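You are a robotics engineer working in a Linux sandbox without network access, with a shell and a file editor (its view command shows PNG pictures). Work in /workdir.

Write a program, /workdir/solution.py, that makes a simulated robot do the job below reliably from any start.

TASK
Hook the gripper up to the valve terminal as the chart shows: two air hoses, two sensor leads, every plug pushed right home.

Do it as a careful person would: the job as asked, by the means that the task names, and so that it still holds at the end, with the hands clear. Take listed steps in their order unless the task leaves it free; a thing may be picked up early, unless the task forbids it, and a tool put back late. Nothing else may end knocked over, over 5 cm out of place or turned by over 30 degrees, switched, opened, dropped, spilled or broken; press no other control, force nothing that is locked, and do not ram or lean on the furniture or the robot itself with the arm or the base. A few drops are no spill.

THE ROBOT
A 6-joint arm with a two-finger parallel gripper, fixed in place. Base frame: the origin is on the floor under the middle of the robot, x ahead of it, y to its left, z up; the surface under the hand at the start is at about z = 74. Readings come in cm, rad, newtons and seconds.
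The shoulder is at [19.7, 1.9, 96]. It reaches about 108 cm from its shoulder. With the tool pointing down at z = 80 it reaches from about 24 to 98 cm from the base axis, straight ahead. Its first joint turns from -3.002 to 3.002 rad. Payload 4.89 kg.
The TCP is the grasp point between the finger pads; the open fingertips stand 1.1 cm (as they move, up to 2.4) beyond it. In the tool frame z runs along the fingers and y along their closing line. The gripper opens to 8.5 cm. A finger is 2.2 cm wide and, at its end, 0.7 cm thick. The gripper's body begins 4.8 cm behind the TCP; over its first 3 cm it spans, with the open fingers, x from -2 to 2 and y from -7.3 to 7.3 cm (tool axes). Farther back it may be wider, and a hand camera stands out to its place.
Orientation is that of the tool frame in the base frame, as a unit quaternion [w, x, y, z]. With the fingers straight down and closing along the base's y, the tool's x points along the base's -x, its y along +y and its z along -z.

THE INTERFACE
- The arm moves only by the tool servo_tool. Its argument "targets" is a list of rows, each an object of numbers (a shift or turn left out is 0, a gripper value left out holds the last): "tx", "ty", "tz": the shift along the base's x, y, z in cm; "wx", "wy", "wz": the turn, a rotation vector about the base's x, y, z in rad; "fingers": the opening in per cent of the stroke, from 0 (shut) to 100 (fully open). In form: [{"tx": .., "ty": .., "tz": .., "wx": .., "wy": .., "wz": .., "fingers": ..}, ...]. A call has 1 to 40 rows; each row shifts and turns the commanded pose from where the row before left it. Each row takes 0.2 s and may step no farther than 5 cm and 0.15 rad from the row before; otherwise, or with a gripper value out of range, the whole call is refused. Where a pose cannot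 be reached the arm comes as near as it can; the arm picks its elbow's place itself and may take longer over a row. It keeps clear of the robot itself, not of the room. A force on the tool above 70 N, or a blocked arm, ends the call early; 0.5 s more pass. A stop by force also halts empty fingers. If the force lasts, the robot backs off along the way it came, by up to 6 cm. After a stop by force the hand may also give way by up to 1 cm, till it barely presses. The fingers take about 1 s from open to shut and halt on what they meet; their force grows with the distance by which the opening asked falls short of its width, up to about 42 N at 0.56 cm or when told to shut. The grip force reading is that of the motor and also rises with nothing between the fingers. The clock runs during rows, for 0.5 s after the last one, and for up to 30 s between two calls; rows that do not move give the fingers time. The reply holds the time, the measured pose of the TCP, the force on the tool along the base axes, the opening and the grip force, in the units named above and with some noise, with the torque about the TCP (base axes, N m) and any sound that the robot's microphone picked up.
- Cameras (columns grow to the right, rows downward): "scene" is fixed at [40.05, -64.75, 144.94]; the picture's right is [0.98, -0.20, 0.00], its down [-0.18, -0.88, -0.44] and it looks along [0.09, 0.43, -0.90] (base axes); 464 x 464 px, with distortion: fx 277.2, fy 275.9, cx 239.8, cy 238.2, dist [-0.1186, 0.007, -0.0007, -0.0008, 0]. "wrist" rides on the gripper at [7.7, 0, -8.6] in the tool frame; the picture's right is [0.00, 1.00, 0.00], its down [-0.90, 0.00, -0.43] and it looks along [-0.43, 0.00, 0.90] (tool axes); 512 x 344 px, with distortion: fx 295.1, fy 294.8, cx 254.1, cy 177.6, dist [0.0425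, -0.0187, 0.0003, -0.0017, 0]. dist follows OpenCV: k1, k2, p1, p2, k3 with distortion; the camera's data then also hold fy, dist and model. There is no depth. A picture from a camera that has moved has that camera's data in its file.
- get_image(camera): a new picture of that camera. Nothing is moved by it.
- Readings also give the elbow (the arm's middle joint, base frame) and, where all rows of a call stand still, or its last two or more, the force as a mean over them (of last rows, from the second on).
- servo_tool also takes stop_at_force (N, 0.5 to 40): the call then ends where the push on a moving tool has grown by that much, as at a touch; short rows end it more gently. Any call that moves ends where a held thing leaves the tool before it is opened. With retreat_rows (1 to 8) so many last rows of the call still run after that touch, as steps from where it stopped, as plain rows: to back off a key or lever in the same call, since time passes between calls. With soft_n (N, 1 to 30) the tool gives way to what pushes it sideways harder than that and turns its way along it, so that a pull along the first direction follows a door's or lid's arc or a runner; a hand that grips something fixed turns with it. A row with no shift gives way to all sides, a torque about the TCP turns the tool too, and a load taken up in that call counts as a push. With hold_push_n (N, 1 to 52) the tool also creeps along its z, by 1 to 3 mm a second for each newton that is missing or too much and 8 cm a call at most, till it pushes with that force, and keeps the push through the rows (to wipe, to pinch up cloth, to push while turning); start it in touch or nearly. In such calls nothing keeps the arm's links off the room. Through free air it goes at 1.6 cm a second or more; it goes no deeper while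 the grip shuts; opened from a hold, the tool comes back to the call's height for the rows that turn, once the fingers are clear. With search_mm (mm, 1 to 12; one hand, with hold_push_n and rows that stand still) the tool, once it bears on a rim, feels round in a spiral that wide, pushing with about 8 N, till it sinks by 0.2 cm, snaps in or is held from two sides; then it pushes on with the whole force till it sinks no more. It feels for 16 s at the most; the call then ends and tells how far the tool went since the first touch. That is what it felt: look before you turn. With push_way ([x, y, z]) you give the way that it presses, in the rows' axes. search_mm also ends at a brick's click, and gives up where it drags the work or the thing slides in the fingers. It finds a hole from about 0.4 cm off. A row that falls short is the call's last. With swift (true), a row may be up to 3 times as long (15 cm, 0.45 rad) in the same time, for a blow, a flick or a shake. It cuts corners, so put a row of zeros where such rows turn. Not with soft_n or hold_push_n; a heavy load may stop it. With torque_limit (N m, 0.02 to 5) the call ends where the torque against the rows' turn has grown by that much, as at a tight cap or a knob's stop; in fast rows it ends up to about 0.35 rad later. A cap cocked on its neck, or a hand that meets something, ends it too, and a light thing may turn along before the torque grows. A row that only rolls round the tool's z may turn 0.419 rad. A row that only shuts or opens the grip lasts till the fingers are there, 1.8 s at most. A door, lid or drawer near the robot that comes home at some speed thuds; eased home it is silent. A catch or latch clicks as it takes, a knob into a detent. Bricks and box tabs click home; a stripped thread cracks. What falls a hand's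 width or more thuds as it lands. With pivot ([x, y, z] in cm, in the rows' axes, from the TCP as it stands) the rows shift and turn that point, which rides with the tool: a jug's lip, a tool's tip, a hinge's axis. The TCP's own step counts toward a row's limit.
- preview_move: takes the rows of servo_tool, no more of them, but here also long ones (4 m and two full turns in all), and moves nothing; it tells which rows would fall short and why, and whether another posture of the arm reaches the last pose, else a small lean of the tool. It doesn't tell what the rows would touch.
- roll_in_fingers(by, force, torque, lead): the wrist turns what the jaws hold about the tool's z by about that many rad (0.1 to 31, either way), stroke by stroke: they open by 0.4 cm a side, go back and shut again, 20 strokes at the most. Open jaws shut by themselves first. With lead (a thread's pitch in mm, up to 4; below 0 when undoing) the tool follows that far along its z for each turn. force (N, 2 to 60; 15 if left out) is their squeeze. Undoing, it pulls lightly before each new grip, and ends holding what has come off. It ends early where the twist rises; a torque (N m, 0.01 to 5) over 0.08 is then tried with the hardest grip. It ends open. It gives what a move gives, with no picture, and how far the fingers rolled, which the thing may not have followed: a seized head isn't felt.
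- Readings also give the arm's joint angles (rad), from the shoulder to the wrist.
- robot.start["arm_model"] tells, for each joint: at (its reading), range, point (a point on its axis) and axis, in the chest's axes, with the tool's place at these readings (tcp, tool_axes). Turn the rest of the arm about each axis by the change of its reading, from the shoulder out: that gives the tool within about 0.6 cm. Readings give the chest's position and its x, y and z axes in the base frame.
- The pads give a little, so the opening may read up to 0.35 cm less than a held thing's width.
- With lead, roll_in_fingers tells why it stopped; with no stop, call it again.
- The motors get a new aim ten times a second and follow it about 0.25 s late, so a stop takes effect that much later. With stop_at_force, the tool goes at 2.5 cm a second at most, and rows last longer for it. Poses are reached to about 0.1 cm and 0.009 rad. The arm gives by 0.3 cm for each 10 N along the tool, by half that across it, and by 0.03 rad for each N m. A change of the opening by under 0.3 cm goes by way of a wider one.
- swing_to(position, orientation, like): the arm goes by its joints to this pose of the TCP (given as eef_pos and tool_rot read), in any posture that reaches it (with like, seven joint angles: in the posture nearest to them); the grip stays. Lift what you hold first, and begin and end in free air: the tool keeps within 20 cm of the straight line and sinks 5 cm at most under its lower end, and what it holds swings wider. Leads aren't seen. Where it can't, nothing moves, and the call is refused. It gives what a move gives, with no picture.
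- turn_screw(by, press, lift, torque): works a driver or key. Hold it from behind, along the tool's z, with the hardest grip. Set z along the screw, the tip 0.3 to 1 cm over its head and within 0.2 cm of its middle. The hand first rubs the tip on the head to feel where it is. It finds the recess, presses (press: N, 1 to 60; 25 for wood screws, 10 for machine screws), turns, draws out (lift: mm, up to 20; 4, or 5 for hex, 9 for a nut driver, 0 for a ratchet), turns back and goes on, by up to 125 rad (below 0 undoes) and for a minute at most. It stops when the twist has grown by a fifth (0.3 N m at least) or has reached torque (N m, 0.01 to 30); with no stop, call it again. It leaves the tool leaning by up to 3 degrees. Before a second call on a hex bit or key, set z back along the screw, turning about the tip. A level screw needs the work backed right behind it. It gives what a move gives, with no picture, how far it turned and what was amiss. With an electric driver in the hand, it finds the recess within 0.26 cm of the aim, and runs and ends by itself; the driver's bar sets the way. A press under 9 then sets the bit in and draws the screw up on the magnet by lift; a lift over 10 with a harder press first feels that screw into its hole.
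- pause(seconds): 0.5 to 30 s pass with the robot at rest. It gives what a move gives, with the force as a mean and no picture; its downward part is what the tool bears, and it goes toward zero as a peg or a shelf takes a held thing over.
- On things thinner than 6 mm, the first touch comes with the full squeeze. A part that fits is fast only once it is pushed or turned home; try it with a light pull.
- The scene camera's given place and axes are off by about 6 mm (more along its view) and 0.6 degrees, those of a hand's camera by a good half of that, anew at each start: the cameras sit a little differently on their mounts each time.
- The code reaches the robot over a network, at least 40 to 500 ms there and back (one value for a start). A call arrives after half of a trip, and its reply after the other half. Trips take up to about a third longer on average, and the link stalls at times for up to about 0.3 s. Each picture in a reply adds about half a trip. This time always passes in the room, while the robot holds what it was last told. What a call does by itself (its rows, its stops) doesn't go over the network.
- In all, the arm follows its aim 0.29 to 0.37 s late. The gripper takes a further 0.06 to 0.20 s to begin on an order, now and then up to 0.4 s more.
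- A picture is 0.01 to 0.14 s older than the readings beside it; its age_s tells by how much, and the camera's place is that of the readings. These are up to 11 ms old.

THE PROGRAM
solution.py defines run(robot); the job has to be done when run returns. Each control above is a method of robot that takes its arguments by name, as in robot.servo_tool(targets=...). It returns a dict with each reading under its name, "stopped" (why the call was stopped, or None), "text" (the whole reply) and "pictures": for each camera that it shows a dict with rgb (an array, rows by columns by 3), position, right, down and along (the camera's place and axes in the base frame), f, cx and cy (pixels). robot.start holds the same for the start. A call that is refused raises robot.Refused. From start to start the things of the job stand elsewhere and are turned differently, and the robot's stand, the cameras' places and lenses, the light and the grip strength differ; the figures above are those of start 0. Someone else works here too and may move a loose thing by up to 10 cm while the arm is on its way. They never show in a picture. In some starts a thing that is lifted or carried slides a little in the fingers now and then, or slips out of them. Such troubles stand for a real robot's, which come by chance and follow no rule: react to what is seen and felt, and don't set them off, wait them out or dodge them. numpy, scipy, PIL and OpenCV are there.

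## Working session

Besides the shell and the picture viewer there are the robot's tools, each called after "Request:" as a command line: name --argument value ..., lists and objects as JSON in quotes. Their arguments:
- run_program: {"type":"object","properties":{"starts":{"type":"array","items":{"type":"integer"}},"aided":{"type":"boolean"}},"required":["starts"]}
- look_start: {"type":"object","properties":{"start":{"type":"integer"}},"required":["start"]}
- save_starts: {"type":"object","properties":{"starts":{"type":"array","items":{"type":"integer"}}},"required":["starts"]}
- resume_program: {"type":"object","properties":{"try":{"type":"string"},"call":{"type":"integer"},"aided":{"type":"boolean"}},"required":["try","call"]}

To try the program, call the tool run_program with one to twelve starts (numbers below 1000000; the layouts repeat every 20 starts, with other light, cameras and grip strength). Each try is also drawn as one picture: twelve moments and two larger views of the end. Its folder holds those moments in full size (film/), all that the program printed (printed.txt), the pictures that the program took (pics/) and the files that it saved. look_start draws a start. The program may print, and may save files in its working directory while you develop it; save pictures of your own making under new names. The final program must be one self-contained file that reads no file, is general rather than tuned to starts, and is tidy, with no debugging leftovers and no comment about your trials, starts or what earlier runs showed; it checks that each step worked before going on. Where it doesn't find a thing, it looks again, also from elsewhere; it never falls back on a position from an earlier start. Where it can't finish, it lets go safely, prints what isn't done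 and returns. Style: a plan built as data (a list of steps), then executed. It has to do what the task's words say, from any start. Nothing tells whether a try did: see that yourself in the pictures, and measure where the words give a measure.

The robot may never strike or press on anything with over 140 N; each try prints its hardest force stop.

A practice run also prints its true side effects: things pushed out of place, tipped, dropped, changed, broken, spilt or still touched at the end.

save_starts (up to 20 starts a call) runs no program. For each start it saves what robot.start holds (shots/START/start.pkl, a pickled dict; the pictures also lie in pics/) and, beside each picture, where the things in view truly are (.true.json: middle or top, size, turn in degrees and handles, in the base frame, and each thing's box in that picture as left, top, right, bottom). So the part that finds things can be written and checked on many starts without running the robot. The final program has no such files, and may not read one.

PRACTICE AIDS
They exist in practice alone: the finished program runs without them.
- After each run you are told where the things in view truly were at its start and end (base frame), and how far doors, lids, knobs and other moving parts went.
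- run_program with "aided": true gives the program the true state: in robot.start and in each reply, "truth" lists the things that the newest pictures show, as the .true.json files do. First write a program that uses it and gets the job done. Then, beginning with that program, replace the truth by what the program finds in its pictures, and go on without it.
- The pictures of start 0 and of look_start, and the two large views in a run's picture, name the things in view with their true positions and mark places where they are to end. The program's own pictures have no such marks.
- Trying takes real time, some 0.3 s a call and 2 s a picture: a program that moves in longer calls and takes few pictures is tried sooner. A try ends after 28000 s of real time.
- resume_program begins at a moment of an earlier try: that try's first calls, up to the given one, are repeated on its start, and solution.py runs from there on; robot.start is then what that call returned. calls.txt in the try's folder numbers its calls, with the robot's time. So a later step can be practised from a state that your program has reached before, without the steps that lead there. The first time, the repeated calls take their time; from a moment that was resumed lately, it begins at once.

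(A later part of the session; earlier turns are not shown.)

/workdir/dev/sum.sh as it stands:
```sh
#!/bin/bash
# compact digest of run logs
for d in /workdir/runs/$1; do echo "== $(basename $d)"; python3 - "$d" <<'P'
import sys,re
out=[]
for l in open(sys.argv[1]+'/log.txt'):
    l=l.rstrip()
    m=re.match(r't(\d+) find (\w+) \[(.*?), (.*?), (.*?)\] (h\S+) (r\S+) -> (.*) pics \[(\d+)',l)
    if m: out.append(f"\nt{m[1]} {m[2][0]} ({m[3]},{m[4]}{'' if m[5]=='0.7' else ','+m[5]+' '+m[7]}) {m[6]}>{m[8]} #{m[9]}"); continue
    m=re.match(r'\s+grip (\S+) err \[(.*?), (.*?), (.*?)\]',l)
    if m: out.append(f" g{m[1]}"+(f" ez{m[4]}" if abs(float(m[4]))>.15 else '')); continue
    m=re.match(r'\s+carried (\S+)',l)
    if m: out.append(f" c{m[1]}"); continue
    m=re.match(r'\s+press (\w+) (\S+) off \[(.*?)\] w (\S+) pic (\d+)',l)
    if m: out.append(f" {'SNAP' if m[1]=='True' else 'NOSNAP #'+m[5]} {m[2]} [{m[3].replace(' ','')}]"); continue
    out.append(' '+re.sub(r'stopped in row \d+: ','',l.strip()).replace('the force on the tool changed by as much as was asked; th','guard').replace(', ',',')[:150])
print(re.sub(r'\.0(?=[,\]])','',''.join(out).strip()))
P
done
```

```bash
cd /workdir && cat src/b_geom.py src/c_ports.py src/d_leads.py; cat dev/lg.py dev/ed.py
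```

```text
# ---------------------------------------------------------------- geometry

def level(heading):
    """The level unit vector of a heading."""
    return np.array([np.cos(np.radians(heading)), np.sin(np.radians(heading)), 0.0])


def heading_of(vector):
    return float(np.degrees(np.arctan2(vector[1], vector[0])))


def wrap(angle):
    return (angle + 180.0) % 360.0 - 180.0


def unit(vectors):
    return vectors / np.maximum(np.linalg.norm(vectors, axis=-1, keepdims=True), 1e-9)


def distance(a, b):
    return float(np.linalg.norm(a - b))


def ramp(values, low, high):
    """0 at `low`, 1 at `high` and level beyond them."""
    return np.clip((values - low) / (high - low), 0.0, 1.0)


def level_axes(heading):
    return np.column_stack([level(heading), level(heading + 90), UP])


def tool_axes(heading, lean):
    """Fingers down and leaning toward the heading, the camera behind them."""
    ahead, c, s = level(heading), np.cos(np.radians(lean)), np.sin(np.radians(lean))
    return np.column_stack([-c * ahead - s * UP, level(heading + 90), s * ahead - c * UP])


def aimed_at(point, heading, lean, away):
    """The tool's position that puts a point in the middle of the wrist picture."""
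    sight = tool_axes(heading, lean + CAMERA_LEAN)[:, 2]
    return point - away * sight - tool_axes(heading, lean) @ CAMERA_AT


def peak(score):
    """Row and column of a map's maximum, to a fraction of a cell."""
    index = np.unravel_index(np.argmax(score), score.shape)
    place = np.array(index, float)
    for axis, line in enumerate((score[:, index[1]], score[index[0]])):
        i = index[axis]
        if 0 < i < len(line) - 1:
            bend = line[i - 1] - 2 * line[i] + line[i + 1]
            place[axis] += 0.5 * (line[i - 1] - line[i + 1]) / min(bend, -1e-9)
    return place


class Frame:
    """Level axes on the table top, given by their origin and heading in the base frame."""

    def __init__(self, x=0.0, y=0.0, heading=0.0):
        self.origin, self.axes = np.array([x, y, TABLE]), level_axes(heading)

    def point(self, in_base):
        return (np.asarray(in_base, float) - self.origin) @ self.axes

    def to_base(self, way):
        return self.axes @ way


class View:
    """A picture with its camera; `mount` corrects the camera's given place and axes."""

    def __init__(self, picture, frame, mount=np.zeros(6)):
        self.picture = picture
        self.rgb = picture["rgb"]
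        self.hidden = np.zeros(self.rgb.shape[:2], bool)
        given = np.array([picture["right"], picture["down"], picture["along"]], float) @ frame.axes
        self.position = frame.point(picture["position"]) + mount[:3] @ given
        self.axes = Rotation.from_rotvec(mount[3:]).as_matrix() @ given
        self.focal = np.array([picture["f"], picture.get("fy", picture["f"])])
        self.middle = np.array([picture["cx"], picture["cy"]])
        self.dist = np.asarray(picture.get("dist", np.zeros(5)), float)

    def project(self, points):
        """Pixels of points; far outside the picture for those that it cannot show."""
        local = (np.asarray(points) - self.position) @ self.axes.T
        depth = np.maximum(local[..., 2], 1e-3)
        x, y = local[..., 0] / depth, local[..., 1] / depth
        r2 = x * x + y * y
        k1, k2, p1, p2, k3 = self.dist
        radial = 1 + r2 * (k1 + r2 * (k2 + r2 * k3))
        bent = np.stack([x * radial + 2 * p1 * x * y + p2 * (r2 + 2 * x * x),
                         y * radial + p1 * (r2 + 2 * y * y) + 2 * p2 * x * y], -1)
        return np.where((r2 < 2.2)[..., None], bent * self.focal + self.middle, -1e3)

    def rays(self, pixels):
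        if len(pixels) == 0:
            return np.zeros((0, 3))
        matrix = np.array([[self.focal[0], 0, self.middle[0]], [0, self.focal[1], self.middle[1]], [0, 0, 1]])
        flat = cv2.undistortPoints(np.asarray(pixels, float).reshape(-1, 1, 2), matrix, self.dist)[:, 0]
        return unit(np.column_stack([flat, np.ones(len(flat))]) @ self.axes)

    def on_table(self, pixels):
        rays = self.rays(pixels)
        return self.position - rays * (self.position[2] / np.minimum(rays[:, 2], -1e-3))[:, None]

    def sample(self, image, points, outside=0.0):
        """An image's values at an array of points."""
        pixels = self.project(points).astype(np.float32).reshape(-1, points.shape[-2], 2)
        values = cv2.remap(image, pixels, None, cv2.INTER_LINEAR,
                           borderMode=cv2.BORDER_CONSTANT, borderValue=(outside,) * 4)
        return values.reshape(points.shape[:-1] + image.shape[2:])

    def hides(self, points, spots, radius):
        """Which points fall, in this picture, on balls round the spots."""
        offsets = spots - self.position
        along = unit(points - self.position) @ offsets.T
        return np.any((offsets ** 2).sum(axis=1) - along ** 2 < radius ** 2, axis=1)

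    def cover(self):
        """How fully each lead's colour covers each pixel; NaN where the fingers hide it."""
        light = cv2.GaussianBlur(self.rgb.astype(np.float32), (0, 0), 0.5)
        rows, columns = light.shape[:2]
        light /= np.median(light[:2 * rows // 3, columns // 4:-columns // 4], axis=(0, 1)) + 1e-3
        red, green, blue = cv2.split(light)
        u, v = red - 0.5 * (green + blue), 0.866 * (green - blue)
        hue, saturation = np.degrees(np.arctan2(v, u)), np.hypot(u, v) / (light.mean(-1) + 0.15)
        layers = {name: ramp(saturation, 0.2, 0.75 * full) * ramp(np.abs(wrap(hue - own)), 22, 14)
                  for name, (own, full) in COLOURS.items()}
        layers["yellow"] *= ramp(hue, 39.5, 43.0)  # brass is a little redder
        cover = np.dstack(list(layers.values())).astype(np.float32)
        cover[self.hidden] = np.nan
        return cover


# ------------------------------------------------------------------- ports

class Block:
    """A row of four ports; `heading` points into the face."""

    def __init__(self, name, middle, heading):
        self.name, self.middle, self.heading = name, np.asarray(middle, float), float(heading)
        self.inward, self.left = level(heading), level(heading + 90)
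        self.kinds = dict(BLOCKS[name])
        self.ports = {port: self.middle + self.left * PORT_PITCH * (1.5 - i)
                      for i, (port, _) in enumerate(BLOCKS[name])}


def bench_bearing(view):
    """The heading from the base toward the leads' colours in a picture, or None."""
    bearings = []
    for layer in np.moveaxis(view.cover, -1, 0):
        places = view.on_table(np.argwhere(layer > 0.5)[:, ::-1])
        places = places[(places[:, 0] > 0) & (np.linalg.norm(places, axis=1) < 105)]
        if len(places) >= 10:
            bearings.append(heading_of(np.median(places, axis=0)))
    return (min(bearings) + max(bearings)) / 2 if len(bearings) > 1 else None


def port_pattern(kind, across, up):
    """1 where a port is dark in blue light (its hole and its ring or hexagon), else 0."""
    radius = np.hypot(across, up)
    if kind == "sensor":
        return ((radius < 0.35) | ((radius > 0.78) & (radius < 1.15))).astype(np.float32)
    hexagon = np.maximum(np.abs(across), 0.5 * np.abs(across) + 0.866 * np.abs(up))
    return ((radius < 0.45) | ((hexagon > 0.68) & (hexagon < 1.0))).astype(np.float32)


def find_blocks(view, heading, cell=0.2):
    """Searches one picture for both rows of ports, on faces turned roughly toward the camera."""
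    ahead, left = level(heading), level(heading + 90)
    along, across = np.meshgrid(np.arange(12, 80, cell), np.arange(-48, 48, cell), indexing="ij")
    grid = view.position * [1, 1, 0] + along[..., None] * ahead + across[..., None] * left
    light = np.log(view.rgb.astype(np.float32) + 8)
    darkness, warmth = -light[..., 2], light[..., 0] - light[..., 2]
    spots = [(0.0, 0.0, 4.0)]
    for radius, weight in ((0.58, -0.5), (0.92, 0.5), (1.4, -0.5)):
        spots += [(radius * np.cos(a), radius * np.sin(a), weight) for a in np.arange(8) * np.pi / 4]
    weights = np.array([w for _, _, w in spots])
    weights = unit(weights - weights.mean())
    heights = sorted({round(up, 3) for _, up, _ in spots})
    layers = {h: view.sample(darkness, grid + UP * (PORT_HEIGHT + h), np.nan) for h in heights}
    brass = sum(view.sample(warmth, grid + UP * (PORT_HEIGHT + h)) for h in (-0.9, 0.9)) / 2

    def shifted(image, turn, by):
        way = level(turn + 90) * by / cell
        matrix = np.float32([[1, 0, way[1]], [0, 1, way[0]]])
        return cv2.warpAffine(image, matrix, image.shape[::-1], flags=cv2.INTER_LINEAR | cv2.WARP_INVERSE_MAP)

    best = {}
    for turn in range(-48, 49, 3):
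        samples = np.array([shifted(layers[round(up, 3)], turn, side) for side, up, _ in spots])
        samples -= samples.mean(0)
        match = np.nan_to_num(np.tensordot(weights, samples, 1) / np.sqrt((samples ** 2).sum(0) + 0.05))
        match = cv2.dilate(match.astype(np.float32), np.ones((2, 2)))
        offsets = PORT_PITCH * (1.5 - np.arange(4))
        row = np.array([shifted(match, turn, by) for by in offsets])
        tint = np.array([shifted(brass, turn, by) for by in offsets])
        score = 0.5 * row.mean(0) + 0.5 * row.min(0)
        for name, ports in BLOCKS.items():
            air = np.array([kind == "air" for _, kind in ports])
            typed = np.where(tint[air].min(0) > tint[~air].max(0) + 0.1, score, 0)
            index = np.unravel_index(np.argmax(typed), typed.shape)
            if typed[index] > best.get(name, (0.4,))[0]:
                best[name] = (typed[index], Block(name, grid[index] + UP * PORT_HEIGHT, heading + turn))
    return {name: block for name, (_, block) in best.items()}


def sight_port(view, block, port, reach, cell=0.04):
    """The pixel of a port's middle if it shows plainly within `reach` of its supposed place."""
    def square(half):
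        steps = np.arange(-round(half / cell), round(half / cell) + 1) * cell
        return np.meshgrid(steps, steps)

    middle, kind = block.ports[port], block.kinds[port]
    across, up = square(1.4 + reach)
    patch = view.sample(view.rgb[..., 2].astype(np.float32),
                        middle + across[..., None] * block.left + up[..., None] * UP, np.nan)
    if np.isnan(patch).any():
        return None
    blur = 0.9 * distance(middle, view.position) / view.focal[0] / cell
    pattern = cv2.GaussianBlur(port_pattern(kind, *square(1.4)), (0, 0), blur)
    score = cv2.matchTemplate(-patch, pattern, cv2.TM_CCOEFF_NORMED)
    if score.max() < 0.8:
        return None
    rise, shift = (peak(score) - (len(score) - 1) / 2) * cell
    return view.project(middle + shift * block.left + rise * UP)


def calibrate(pictures, frame, blocks):
    """Fits the blocks' places and the wrist camera's mounting to the ports in several pictures."""
    names = list(blocks)

    def unpack(x):
        return {name: Block(name, [*x[7 + 3 * i:9 + 3 * i], x[6]], x[9 + 3 * i]) for i, name in enumerate(names)}

    def misfit(x, sightings):
        fitted, views = unpack(x), [View(picture, frame, x[:6]) for picture in pictures]
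        errors = [views[i].project(fitted[name].ports[port]) - pixel for i, name, port, pixel in sightings]
        priors = [x[:3] / 0.4, x[3:6] / 0.008, [(x[6] - PORT_HEIGHT) / 0.05]]
        return np.concatenate([np.ravel(errors) / 0.25, *priors])

    x = np.concatenate([np.zeros(6), [PORT_HEIGHT], *[[*b.middle[:2], b.heading] for b in blocks.values()]])
    for reach in (1.2, 0.5):
        sightings = []
        for i, picture in enumerate(pictures):
            view = View(picture, frame, x[:6])
            for name, block in unpack(x).items():
                seen = {port: sight_port(view, block, port, reach) for port in block.ports}
                sightings += [(i, name, port, pixel) for port, pixel in seen.items() if pixel is not None]
        if any(sum(s[1] == name for s in sightings) < 3 for name in names):
            raise Trouble("the ports do not show plainly")
        x = least_squares(misfit, x, args=(sightings,), loss="soft_l1", x_scale="jac").x
    if np.median(np.abs(misfit(x, sightings))) > 2:
        raise Trouble("the pictures of the ports do not agree")
    return unpack(x), x[:6]



# ------------------------------------------------------------------- leads

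class Plug:
    """A plug's body: its middle, the heading of its pin and the angle by which the pin rises."""

    def __init__(self, colour, middle, heading, rise=0.0):
        self.colour, self.middle = colour, np.array(middle, float)
        self.heading, self.rise = float(wrap(heading)), float(rise)
        self.way = np.cos(np.radians(rise)) * level(heading) + np.sin(np.radians(rise)) * UP

    def ahead(self, length):
        return self.middle + length * self.way

    def shifted(self, by):
        return Plug(self.colour, self.middle + by, self.heading, self.rise)

    def reversed(self):
        return Plug(self.colour, self.middle, self.heading + 180, -self.rise)

    def settled(self):
        """The plug flat on the table, if that is how it seems to lie."""
        if self.middle[2] > PLUG_REST + 0.3:
            return self
        return Plug(self.colour, [*self.middle[:2], PLUG_REST], self.heading)

    def beyond_outline(self, eye, rays, length=PLUG_LENGTH, radius=PLUG_RADIUS):
        """How far each ray passes outside the body; below zero for rays that meet it."""
        across = np.cross(rays, self.way)
        sine = np.maximum(np.linalg.norm(across, axis=1), 0.3)
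        cosine, offset = rays @ self.way, eye - self.middle
        aside = np.abs(across @ offset) / sine
        along = (offset @ self.way - cosine * (rays @ offset)) / sine
        end_face = np.abs(cosine) * np.sqrt(np.maximum(radius ** 2 - aside ** 2, 0.01))
        return np.maximum(aside - radius, np.abs(along) - sine * length / 2 - end_face)

    def surroundings(self, view):
        """The rays round the body, their cover by its colour, and how far no other hides it."""
        half = int(3.0 * view.focal[0] / distance(self.middle, view.position))
        steps = np.arange(-half, half + 1, 1 + half // 35)
        pixels = np.rint(view.project(self.middle)).astype(int) + np.dstack(np.meshgrid(steps, steps)).reshape(-1, 2)
        pixels = pixels[np.all((pixels >= 0) & (pixels < view.rgb.shape[1::-1]), axis=1)]
        pixels = pixels[~view.hidden[pixels[:, 1], pixels[:, 0]]]
        cover = view.cover[pixels[:, 1], pixels[:, 0]]
        own = cover[:, list(COLOURS).index(self.colour)]
        return view.rays(pixels), own, ramp(cover.sum(axis=1) - own, 0.5, 0.1)

    def likeness(self, view):
        """Near 1 if a picture shows this body with little of its colour round it; NaN if hidden."""
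        rays, own, bare = self.surroundings(view)
        beyond = self.beyond_outline(view.position, rays)
        inside, ring = bare * (beyond < -0.1), (beyond > 0.15) & (beyond < 0.6)
        if inside.sum() < 0.8 * (view.focal[0] / distance(self.middle, view.position)) ** 2 / 4 or not ring.any():
            return np.nan
        return float(np.average(own, weights=inside) - 1.5 * own[ring].mean())

    def fitted(self, views):
        """The pose nearby whose outline agrees best with the pictures."""
        data = [(view.position, *self.surroundings(view)) for view in views]
        first = np.array([*self.middle, self.heading, self.rise, PLUG_LENGTH - 0.15, PLUG_RADIUS])
        leeway = np.array([1.0, 1.0, 0.5, 20.0, 8.0, 0.1, 0.04])

        def misfit(x):
            plug = Plug(self.colour, x[:3], *x[3:5])
            errors = [bare * (ramp(plug.beyond_outline(eye, rays, *x[5:]), 0.16, -0.16) - own)
                      for eye, rays, own, bare in data]
            return np.concatenate([*errors, 0.5 * (x - first) / leeway])

        x = least_squares(misfit, first, loss="soft_l1", f_scale=0.5, x_scale=leeway, max_nfev=25).x
        return Plug(self.colour, x[:3], *x[3:5])


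class Scan:
    """The space over a part of the table, filled where several pictures agree on a lead."""

    CELL = np.array([0.2, 0.2, 0.5])
    LOW, HIGH = np.array([-24.0, -22.0, 0.25]), np.array([18.0, 22.0, 8.0])

    def __init__(self, views, centre):
        self.views = views
        self.corner = np.array([*centre[:2], 0.0]) + self.LOW
        counts = np.ceil((self.HIGH - self.LOW) / self.CELL).astype(int)
        grid = self.corner + np.moveaxis(np.indices(counts), 0, -1) * self.CELL
        covers = np.array([view.sample(view.cover, grid.swapaxes(0, 2), np.nan).swapaxes(0, 2) for view in views])
        seen = np.isfinite(covers).sum(axis=0)
        self.mean = np.where(seen > 1, np.nansum(covers, axis=0) / np.maximum(seen, 1), 0).astype(np.float32)
        self.solid = np.where(seen > 1, np.fmin.reduce(covers), 0)
        self.points = {colour: grid[self.solid[..., i] > 0.2] for i, colour in enumerate(COLOURS)}

    def filled(self, colour, points):
        """How surely a colour fills the space at each point."""
        cells = np.moveaxis((points - self.corner) / self.CELL, -1, 0).copy()
        cells[2] = np.maximum(cells[2], 0)
        return ndimage.map_coordinates(self.solid[..., list(COLOURS).index(colour)], cells, order=1)

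    def plugs(self, colour):
        """The plugs of a colour, the plainest first."""
        found = []
        for guess in self.thick_places(colour):
            if any(distance(guess.middle, plug.middle) < 1.3 for _, plug in found):
                continue
            plug = guess.fitted(self.views).fitted(self.views)
            likeness = [value for value in map(plug.likeness, self.views) if np.isfinite(value)]
            twice = any(distance(plug.middle, other.middle) < 1.3 for _, other in found)
            if len(likeness) > 1 and min(likeness) > 0.45 and plug.middle[2] > 0.2 and not twice:
                found.append((np.mean(likeness), max(plug, plug.reversed(), key=self.cable_behind).settled()))
        return [plug for _, plug in sorted(found, key=lambda entry: -entry[0])]

    def thick_places(self, colour):
        """Rough poses where a colour forms a patch of a plug's size."""
        own = self.mean[..., 1:13, list(COLOURS).index(colour)]
        evidence = own - ramp(self.mean[..., 1:13, :].sum(axis=-1), 1, 0)
        offsets = (np.moveaxis(np.indices((25, 25, 1)), 0, -1)[:, :, 0] - [12, 12, 0]) * self.CELL
        headings, scores = np.arange(0, 180, 15), []
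        for heading in headings:
            along, aside, _ = np.moveaxis(np.abs(offsets @ level_axes(heading)), -1, 0)
            beyond = np.maximum(along - PLUG_LENGTH / 2, aside - PLUG_RADIUS)
            inside, ring = np.float32(beyond < -0.1), np.float32((beyond > 0.2) & (beyond < 0.7))
            scores.append(cv2.filter2D(evidence, -1, inside / inside.sum()) - cv2.filter2D(own, -1, ring / ring.sum()))
        score, turn = np.max(scores, axis=0), np.argmax(scores, axis=0)
        cells = np.argwhere((score > 0.15) & (score == ndimage.maximum_filter(score, (9, 9, 7))))
        cells = sorted(map(tuple, cells), key=lambda cell: -score[cell])[:6]
        return [Plug(colour, self.corner + np.add(cell, [0, 0, 1]) * self.CELL, headings[turn[cell]]) for cell in cells]

    def cable_behind(self, plug):
        """How plainly a cable leaves the plug's rear end."""
        lengths = PLUG_LENGTH / 2 + BOOT_LENGTH + np.arange(0.1, 1.4, 0.2)
        spread = np.array(list(itertools.product([0], (-0.3, 0, 0.3), (-0.5, 0, 0.4)))) @ level_axes(plug.heading).T
        points = np.array([plug.ahead(-length) for length in lengths])[:, None] + spread
        return float(self.filled(plug.colour, points).max(axis=1).mean())

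    def trace(self, plug, length=26):
        """Points on the plug's cable, 1 cm apart, from its boot as far as it can be followed."""
        points, heading = [plug.ahead(-PLUG_LENGTH / 2 - BOOT_LENGTH)], plug.heading + 180
        turns, rises = np.arange(-48, 49, 4), np.arange(-0.8, 0.81, 0.2)
        lost = 0
        while len(points) <= length and lost < 3:
            ways = np.array([[level(heading + turn) + rise * UP for rise in rises] for turn in turns])
            probes = points[-1] + ways[..., None, :] * np.array([0.5, 1.0, 1.0, 1.5, 2.0])[:, None]
            filled = self.filled(plug.colour, probes).mean(axis=-1)
            score = filled - (turns[:, None] / 150) ** 2 - 0.1 * np.abs(rises) - 0.05 * (probes[..., 1, 2] < 0.1)
            best = np.unravel_index(np.argmax(score), score.shape)
            lost = lost + 1 if filled[best] < 0.12 else 0
            heading += turns[best[0]]
            points.append(np.maximum(points[-1] + ways[best], [-np.inf, -np.inf, 0.2]))
        return np.array(points[:len(points) - lost])

    def clutter(self, plug, cable):
        """The points of all leads, but for those that are this plug or this stretch of cable."""
        body = [plug.ahead(length) for length in np.arange(-1.2, 1.3, 0.3)]
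        ends = [plug.ahead(length) for length in (-2.4, -2.1, -1.8, 1.8, 2.1, 2.4)]
        line = np.vstack([cable, (cable[1:] + cable[:-1]) / 2])
        kept = []
        for colour, points in self.points.items():
            known = [(body, 1.15), (ends, 0.8)] + [(line, 0.7)] * (colour == plug.colour)
            explained = sum(np.any([view.hides(points, np.array(spots), radius) for spots, radius in known], axis=0).astype(int)
                            for view in self.views)
            kept.append(points[explained < 2])
        return np.concatenate(kept)


import sys,pickle,glob; sys.path.insert(0,'/workdir/dev')
from core import *
from mont import mont
class Log:
    def __init__(s,d):
        d=glob.glob(f'/workdir/runs/{d}')[0]
        s.L=L=pickle.load(open(d+'/log.pkl','rb')); s.frame=Frame(*L['origin'][:2],L['heading']); s.ev=L['ev']
        s.homes={k:Plug(*v) for k,v in L['homes'].items()}
    def view(s,n):
        e=s.ev[n]; p=dict(e['pic'],rgb=cv2.imdecode(e['pic']['rgb'],1)); v=View(p,s.frame,s.L['mount'])
        v.hidden=np.unpackbits(e['hidden']).reshape(v.hidden.shape).astype(bool); return v
    def img(s,n,crop=None,scale=1):
        im=s.view(n).rgb[...,::-1].copy()
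        if crop: im=im[crop[1]:crop[3],crop[0]:crop[2]]
        im=cv2.resize(im,None,fx=scale,fy=scale,interpolation=cv2.INTER_CUBIC); im=cv2.convertScaleAbs(im,alpha=125/np.median(s.view(n).rgb[:200]))
        cv2.putText(im,str(n),(3,14),0,.5,(255,255,255),1); return im
    def scan(s,n):
        e=next(e for e in s.ev if e['k']=='scan' and n in e['views'])
        return Scan([s.view(i) for i in e['views']],e['corner']-Scan.LOW)
    def job(s):
        j=Job.__new__(Job); j.arm=Arm.__new__(Arm); j.arm.frame=s.frame; j.homes=s.homes; j.seated=set(); j.last_seen={}; j.snags=[]; return j
BGR=dict(red=(0,0,255),blue=(255,80,0),yellow=(0,220,255),green=(0,200,0))
def plan(sc,marks=(),S=12):
    H,W=int(42*S),int(44*S); im=np.full((H,W,3),60,np.uint8)
    px=lambda p:(int((sc.corner[1]+44-p[1])*S),int((sc.corner[0]+42-p[0])*S))
    for b in FIXTURES: cv2.rectangle(im,px((b[0],b[2])),px((b[1],b[3])),(130,130,130))
    for c,P in sc.points.items():
        for p in P[np.argsort(P[:,2])]: cv2.circle(im,px(p),1,tuple(int(x*(.55+.45*min(p[2]/5,1))+(90 if p[2]>5.5 else 0)) for x in BGR[c]),-1)
    for m in marks:
        if isinstance(m,Plug): cv2.arrowedLine(im,px(m.ahead(-1.5)),px(m.ahead(2.8)),(255,255,255),1)
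        elif isinstance(m,Grasp):
            t=m.position+FINGER_REACH*m.axes[:,2]; w=m.opening/2+.7
            cv2.polylines(im,[np.int32([px(t+level_axes(m.heading)@[x*1.1,y*w,0]) for x,y in((1,1),(1,-1),(-1,-1),(-1,1))])],True,(255,0,255))
        else:
            for p in m: cv2.circle(im,px(p),2,(255,255,255),-1)
    return im
def sub(p,a,b):
    s=open(p).read(); assert a in s,(p,a); open(p,'w').write(s.replace(a,b))
def between(p,a,b,new):
    s=open(p).read(); i=s.index(a); j=s.index(b,i) if b else len(s); open(p,'w').write(s[:i]+new+s[j:])
H,B,C,D,E,F=[f'/workdir/src/{x}.py' for x in('a_head','b_geom','c_ports','d_leads','e_hand','f_job')]
G='/workdir/dev/logger.py'
```

Request:
run_program --starts '[23,30,32,33]'

```text
start 23: the program ran to its end; ended at 1053 s after 552 calls; force stops 0; side effects: none; picture: runs/014_start23/film.png
truly, at the start (base frame, cm): yellow sensor lead middle [68.2, -1.9, 74.3]; yellow plug middle [77.7, -12.2, 74.6], turned -147.0 degrees; yellow plug middle [73.7, -14.8, 74.7], turned -147.0 degrees; blue air hose middle [69.0, -10.7, 74.4]; blue plug middle [73.6, -21.8, 74.7], turned -167.0 degrees; blue plug middle [68.9, -22.8, 74.7], turned -171.0 degrees; red air hose middle [25.2, -39.0, 74.4]; red plug middle [32.9, -48.1, 74.7], turned -151.0 degrees; red plug middle [28.7, -50.4, 74.7], turned -152.0 degrees; green sensor lead middle [25.7, -48.6, 74.3]; green plug middle [37.4, -56.3, 74.6], turned -133.0 degrees; green plug middle [34.1, -59.8, 74.6], turned -133.0 degrees
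truly, at the end (base frame, cm): yellow sensor lead middle [46.1, -31.8, 78.3]; yellow plug middle [62.9, -26.6, 78.5], turned 44.0 degrees; yellow plug middle [43.3, -46.2, 78.5], turned 45.0 degrees; blue air hose middle [44.7, -30.1, 77.9]; blue plug middle [45.8, -43.7, 78.5], turned -135.0 degrees; blue plug middle [57.8, -31.7, 78.5], turned 45.0 degrees; red air hose middle [43.6, -30.0, 76.1]; red plug middle [55.3, -34.2, 78.5], turned -135.0 degrees; red plug middle [48.3, -41.1, 78.5], turned -135.0 degrees; green sensor lead middle [42.3, -30.8, 76.6]; green plug middle [60.4, -29.1, 78.5], turned -135.0 degrees; green plug middle [40.7, -48.8, 78.5], turned -135.0 degrees; hook-up chart middle [77.6, -53.4, 92.8], turned -145.0 degrees
trying again: the yellow plug did not lie flat, so it is laid down and taken anew
trying again: the yellow plug did not lie flat, so it is laid down and taken anew
trying again: the yellow plug did not lie flat, so it is laid down and taken anew
trying again: the yellow plug did not lie flat, so it is laid down and taken anew
trying again: the plug did not snap into S1
All eight plugs are home.

start 30: the program ran to its end; ended at 834 s after 371 calls; force stops 0; side effects: none; picture: runs/014_start30/film.png
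truly, at the start (base frame, cm): yellow sensor lead middle [84.2, -11.1, 74.3]; yellow plug middle [92.6, -19.4, 74.6], turned -115.0 degrees; yellow plug middle [90.5, -23.7, 74.6], turned -115.0 degrees; blue air hose middle [71.4, -14.8, 74.3]; blue plug middle [83.4, -14.4, 74.7], turned -99.0 degrees; blue plug middle [82.6, -19.1, 74.7], turned -99.0 degrees; red air hose middle [38.9, -43.3, 74.3]; red plug middle [50.4, -46.4, 74.7], turned -117.0 degrees; red plug middle [48.3, -50.7, 74.7], turned -117.0 degrees; green sensor lead middle [37.3, -73.7, 74.3]; green plug middle [51.3, -73.2, 74.6], turned -98.0 degrees; green plug middle [50.7, -77.9, 74.6], turned -98.0 degrees; t-nut middle [9.2, -71.4, 75.4], turned -49.0 degrees
truly, at the end (base frame, cm): yellow sensor lead middle [59.5, -29.4, 77.8]; yellow plug middle [57.4, -46.2, 78.4], turned -136.0 degrees; yellow plug middle [77.0, -26.6, 78.5], turned -134.0 degrees; blue air hose middle [57.9, -30.7, 76.9]; blue plug middle [71.9, -31.7, 78.5], turned -135.0 degrees; blue plug middle [60.0, -43.7, 78.5], turned -136.0 degrees; red air hose middle [58.0, -29.6, 76.5]; red plug middle [69.4, -34.2, 78.5], turned -135.0 degrees; red plug middle [62.5, -41.1, 78.5], turned -135.0 degrees; green sensor lead middle [57.3, -31.4, 77.8]; green plug middle [54.9, -48.8, 78.5], turned 43.0 degrees; green plug middle [74.5, -29.1, 78.5], turned -135.0 degrees; hook-up chart middle [89.3, -51.2, 92.8], turned -132.0 degrees
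trying again: the yellow plug did not lie flat, so it is laid down and taken anew
All eight plugs are home.

start 32: the program ran to its end; ended at 646 s after 331 calls; force stops 0; side effects: none; picture: runs/014_start32/film.png
truly, at the start (base frame, cm): yellow sensor lead middle [62.7, -11.9, 74.3]; yellow plug middle [71.6, -22.8, 74.6], turned -150.0 degrees; yellow plug middle [67.4, -25.1, 74.6], turned -150.0 degrees; blue air hose middle [52.3, -8.1, 74.1]; blue plug middle [62.9, -13.7, 74.7], turned -128.0 degrees; blue plug middle [59.9, -17.4, 74.7], turned -130.0 degrees; red air hose middle [32.7, -48.1, 74.3]; red plug middle [39.9, -57.6, 74.7], turned -154.0 degrees; red plug middle [35.5, -59.7, 74.7], turned -154.0 degrees; green sensor lead middle [28.0, -72.0, 74.3]; green plug middle [42.0, -71.5, 74.6], turned -98.0 degrees; green plug middle [41.3, -76.2, 74.6], turned -98.0 degrees
truly, at the end (base frame, cm): yellow sensor lead middle [48.4, -31.9, 76.3]; yellow plug middle [66.4, -30.1, 78.5], turned -135.0 degrees; yellow plug middle [46.8, -49.8, 78.5], turned -136.0 degrees; blue air hose middle [47.5, -33.6, 76.8]; blue plug middle [61.3, -35.2, 78.5], turned -135.0 degrees; blue plug middle [49.3, -47.2, 78.5], turned -136.0 degrees; red air hose middle [48.2, -32.6, 76.4]; red plug middle [58.8, -37.8, 78.5], turned -135.0 degrees; red plug middle [51.9, -44.7, 78.5], turned -135.0 degrees; green sensor lead middle [46.1, -34.1, 76.3]; green plug middle [63.9, -32.7, 78.5], turned -135.0 degrees; green plug middle [44.2, -52.3, 78.5], turned -135.0 degrees; hook-up chart middle [77.5, -61.4, 92.8], turned -138.0 degrees
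All eight plugs are home.

start 33: the program ran to its end; ended at 671 s after 336 calls; force stops 0; side effects: none; picture: runs/014_start33/film.png
truly, at the start (base frame, cm): yellow sensor lead middle [68.8, -18.6, 74.3]; yellow plug middle [82.7, -20.8, 74.6], turned -109.0 degrees; yellow plug middle [81.1, -25.3, 74.6], turned -109.0 degrees; blue air hose middle [55.7, -15.6, 74.4]; blue plug middle [67.5, -18.0, 74.7], turned -112.0 degrees; blue plug middle [65.6, -22.5, 74.7], turned -113.0 degrees; red air hose middle [24.6, -49.7, 74.3]; red plug middle [36.6, -48.9, 74.7], turned -98.0 degrees; red plug middle [35.9, -53.7, 74.7], turned -98.0 degrees; green sensor lead middle [21.9, -61.5, 74.3]; green plug middle [34.6, -67.3, 74.6], turned -125.0 degrees; green plug middle [31.9, -71.3, 74.6], turned -125.0 degrees
truly, at the end (base frame, cm): yellow sensor lead middle [48.4, -32.6, 76.3]; yellow plug middle [66.4, -30.1, 78.5], turned -134.0 degrees; yellow plug middle [46.8, -49.7, 78.5], turned -136.0 degrees; blue air hose middle [47.6, -33.5, 76.9]; blue plug middle [61.3, -35.2, 78.5], turned -134.0 degrees; blue plug middle [49.3, -47.2, 78.5], turned -136.0 degrees; red air hose middle [47.7, -32.9, 76.5]; red plug middle [58.8, -37.8, 78.5], turned -135.0 degrees; red plug middle [51.9, -44.7, 78.5], turned -135.0 degrees; green sensor lead middle [45.9, -34.7, 77.0]; green plug middle [44.2, -52.3, 78.5], turned 45.0 degrees; green plug middle [63.9, -32.7, 78.5], turned -135.0 degrees; hook-up chart middle [77.8, -58.2, 92.8], turned -123.0 degrees
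All eight plugs are home.
```

```bash
cd /workdir && dev/sum.sh '014_*'
```

```text
== 014_start23
t24 r (-7.4,-20.7) h-15>CLOSE #6 + [-9,-25] h-17 g1.6 c1.6 SNAP 4.6s [0.13,-0.04,0.2]
t82 r (-10.3,-24.9) h-80>A #14 tow [-11,-21] h-78 by [-2,8] g0.36
t114 r (-11.8,-16.9) h-76>A #19 g1.59 c1.59 SNAP 5.1s [0.27,-0.03,0.21]
t175 b (0.2,22.8) h-36>B #31 + [3,27] h-31 tow [-0,29] h-35 by [-10,-5] g0.36
t206 b (-8.4,19.7) h-73>B #36 + [-2,24] h-29 tow [-5,26] h-31 by [-3,2] g0.35
t235 b (-10.2,21.5) h-63>B #41 + [-5,26] h-32 g1.59 c1.59 SNAP 5.2s [0.15,-0.07,0.28]
t297 b (-10.9,18.4) h75>OPEN #49 g1.59 c1.59 SNAP 4.6s [0.14,-0.07,0.18]
t353 y (-15.4,12.8,1.0 r1) h115>IN 1 #61 + [-10,27] h62 tow [-14,10] h283 by [4,0] g0.93
t383 y (-10.2,12.4,1.1 r-1) h85>IN 1 #66 + [-10,27] h65 g1.49 rest yellow [-12,10.4,0.7] h45 r0 c1.48
t432 y (-10.9,12.1,1.0 r-1) h67>IN 1 #77 + [-10,27] h64 g1.46 rest yellow [-12,12.1,0.7] h45 r0 c1.46
t474 y (-11.9,12.4,1.1 r-21) h53>IN 1 #84 + [-10,27] h65 tow [-14,7] h275 by [-2,-4] g0.23
t511 y (-12.1,12,1.0 r-1) h64>IN 1 #93 + [-10,27] h65 g1.29 rest yellow [-12,12,0.7] h45 r0 c1.29
t553 y (-12.1,12.2,1.1 r-20) h51>IN 1 #100 + [-10,27] h66 g1.41 ez-0.18 rest yellow [-12,12.2,0.7] h45 r0 c1.41
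t593 y (-11.9,12.3,1.1 r-20) h52>IN 1 #107 + [-10,27] h66 tow [-14,10] h64 by [-2,-4] g0.27
t630 y (-13.2,12.6,1.0 r-4) h75>IN 1 #116 + [-10,27] h66 tow [-14,1] h58* by [-2,-20] g0.2
t666 y (-14.9,5.6) h65>S1 #121 + [-11,-4] h49 tow [-19,-19] h3 by [0,4] g0.26
t695 y (-14.4,7.9) h69>S1 #126 + [-11,-4] h67 g1.49 c1.49 stop 734.6 [-2.29,15.61,6.48] w 1.49 F [-1.2,-0.2,-1.2] ['the tool went since the first touch: [0.59,-0.65,0.18]'] it sank and bears again,or is held  NOSNAP #133 4.2s [-0.27,-0.09,0.28] stop 745.4 [-2.36,15.61,6.53] w 1.49 F [-0.7,0.4,-0.5] ['the tool went since the first touch: [0.45,-0.79,0.27]'] it sank and bears again,or is held f NOSNAP #134 6.6s [-0.34,-0.09,0.33] !! insert 748.0 the plug did not snap into S1 rest yellow [-14.5,9.9,0.7] h45 r0 c1.49
t775 y (-11.2,-1.0) h-14>IN 1 #136 + [-15,10] h11 g1.29 c1.29 SNAP 5.8s [0.06,-0.03,0.17]
t828 y (-14.5,10.4) h14>S1 #144 g1.49 c1.49 SNAP 6.2s [0.19,-0.06,0.27]
t877 g (1.5,-23.4) h2>S2 #152 + [2,-28] h1 tow [-2,-28] h1 by [-8,-0] g0.22
t906 g (1.5,-23.4) h2>S2 #157 + [-6,-29] h24 tow [-3,-23] h4 by [-8,-1] g0.24
t935 g (-6.6,-23.7) h3>S2 #162 + [-6,-29] h4 g1.45 c1.45 SNAP 7.6s [0.03,-0.16,0.28]
t1001 g (-8.5,-24.4) h-70>IN 2 #170 g1.48 c1.46 SNAP 6.4s [-0.06,-0.04,0.23]
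== 014_start30
t30 r (-6.2,-17.2) h17>CLOSE #6 + [-5,-22] h18 tow [-8,-23] h20 by [-4,-1] g0.35
t63 r (-6.2,-17.2) h20>CLOSE #11 + [-8,-23] h20 g1.62 c1.62 SNAP 5.1s [0.26,0.04,0.15]
t128 r (-12.7,-15.4) h-66>A #19 g1.61 c1.61 SNAP 5.0s [0.19,0.04,0.18]
t196 b (-2.8,24.7) h35>B #31 + [-6,29] h35 g1.61 c1.61 SNAP 6.0s [0.09,0.07,0.17]
t278 b (-8.2,14.4) h68>OPEN #43 g1.4 c1.38 SNAP 4.7s [0.1,0.05,0.09]
t333 y (6.1,27.1) h19>IN 1 #51 + [4,32] h20 tow [1,31] h12 by [-14,-3] g0.24
t370 y (-5.6,23.6) h-11>IN 1 #56 + [6,27] h16 tow [3,26] h-0 by [-11,3] g0.23
t407 y (-9.6,26.6) h-1>IN 1 #61 + [-4,30] h10 g1.47 c1.47 SNAP 6.2s [0.14,0.06,0.22]
t488 y (-10.6,15.3,1.0 r8) h73>S1 #73 g1.47 rest yellow [-9.5,15.3,0.7] h45 r0 c1.47
t536 y (-7.8,17.8) h51>S1 #80 g1.46 c1.45 SNAP 6.1s [0.17,0.05,0.12]
t592 g (13.4,-35.6) h34>S2 #88 + [16,-39] h33 tow [12,-43] h41 by [-24,3] g0.27
t644 g (-12.6,-35.1) h95>S2 #97 g1.48 c1.48 SNAP 5.9s [0.06,0.06,0.26]
t740 g (-3.1,-22.0) h-58>IN 2 #113 tow [-11,-10] h-56 by [-7,3] g0.33
t777 g (-9.8,-15.5) h-68>IN 2 #118 g1.47 c1.47 SNAP 5.9s [0.28,0.05,0.2]
== 014_start32
t24 r (-0.8,-22.5) h-20>CLOSE #6 + [-2,-27] h-19 tow [-6,-26] h-21 by [-6,2] g0.36
t51 r (-1.2,-22.5) h-24>CLOSE #11 + [-7,-26] h-28 tow [-6,-20] h-28 by [-6,1] g0.36
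t80 r (-7,-21.4) h-28>CLOSE #16 + [-8,-26] h-30 g1.6 c1.6 SNAP 4.5s [0.16,-0.08,0.2]
t138 r (-12.7,-15.0) h-70>A #24 g1.62 c1.62 SNAP 4.4s [-0.03,-0.08,0.26]
t202 b (-15,20.0) h6>B #40 + [-16,25] h7 g1.59 c1.59 SNAP 4.9s [0.16,-0.04,0.24]
t258 b (-16.3,24,1.0 r2) h79>OPEN #48 tow [-17,20] h271 by [0,-8] g0.36
t290 b (-16.4,15.9) h90>OPEN #53 g1.59 c1.59 SNAP 4.4s [0.08,-0.09,0.18]
t339 y (-4.3,19.9) h-12>IN 1 #61 + [-3,25] h-14 tow [-6,26] h-18 by [-4,1] g0.26
t365 y (-4.3,19.9) h-12>IN 1 #66 + [-7,26] h-22 g1.48 c1.48 SNAP 5.5s [0.17,-0.04,0.22]
t428 y (-7.8,24.0) h64>S1 #74 g1.49 c1.49 SNAP 5.4s [0.12,-0.08,0.24]
t478 g (10.5,-31.0) h36>S2 #82 + [13,-35] h33 tow [6,-41] h41 by [-20,-3] g0.31
t514 g (4.8,-34.8) h15>S2 #87 + [-5,-39] h34 g1.41 ez0.33 c1.37 SNAP 6.9s [0.14,-0.03,0.51]
t595 g (-10.5,-25.9) h-73>IN 2 #99 g1.5 c1.5 SNAP 5.2s [0.05,-0.11,0.29]
== 014_start33
t24 r (-9.2,-18.9) h37>CLOSE #6 + [-6,-23] h37 g1.62 c1.54 SNAP 5.7s [0.27,0.09,-0.02]
t83 r (-11.5,-15.8) h-62>A #14 g1.59 c1.59 SNAP 5.1s [0.13,0.06,0.16]
t141 b (-7.5,20.4) h22>B #26 + [-9,25] h23 tow [-14,17] h28 by [-2,-3] g0.4
t169 b (-9.4,17.4) h27>B #31 + [-9,25] h25 g1.59 c1.59 SNAP 5.0s [0.12,0.09,0.16]
t227 b (-13.7,21.4) h87>OPEN #39 tow [-14,15] h79 by [-2,-8] g0.35
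t259 b (-14.5,13.4) h82>OPEN #44 g1.61 c1.61 SNAP 11.7s [0.06,0.01,0.12]
t315 y (5.6,29.4) h25>IN 1 #52 + [3,34] h26 tow [0,32] h26 by [-11,-2] g0.21
t346 y (5.5,29.4) h24>IN 1 #57 + [-7,32] h20 tow [2,28] h28 by [-12,-7] g0.18
t378 y (-6.7,23.1) h41>IN 1 #62 + [-8,32] h49 g1.47 c1.47 SNAP 5.7s [0.12,0.13,0.2]
t442 y (-11.4,22.3) h74>S1 #70 g1.46 c1.46 SNAP 5.8s [0,0.08,0.18]
t493 g (2.4,-33.2) h11>S2 #78 + [3,-38] h9 tow [-0,-38] h9 by [-11,9] g0.24
t525 g (-8.5,-26.3) h71>S2 #83 + [2,-33] h9 tow [-1,-34] h9 by [-8,-1] g0.21
t554 g (-9.1,-26.3) h44>S2 #88 + [-5,-35] h8 g1.48 c1.48 SNAP 5.6s [-0.01,0.05,0.21]
t619 g (-8.5,-27.7) h-75>IN 2 #96 g1.48 c1.48 SNAP 5.7s [0.12,0.04,0.16]
```

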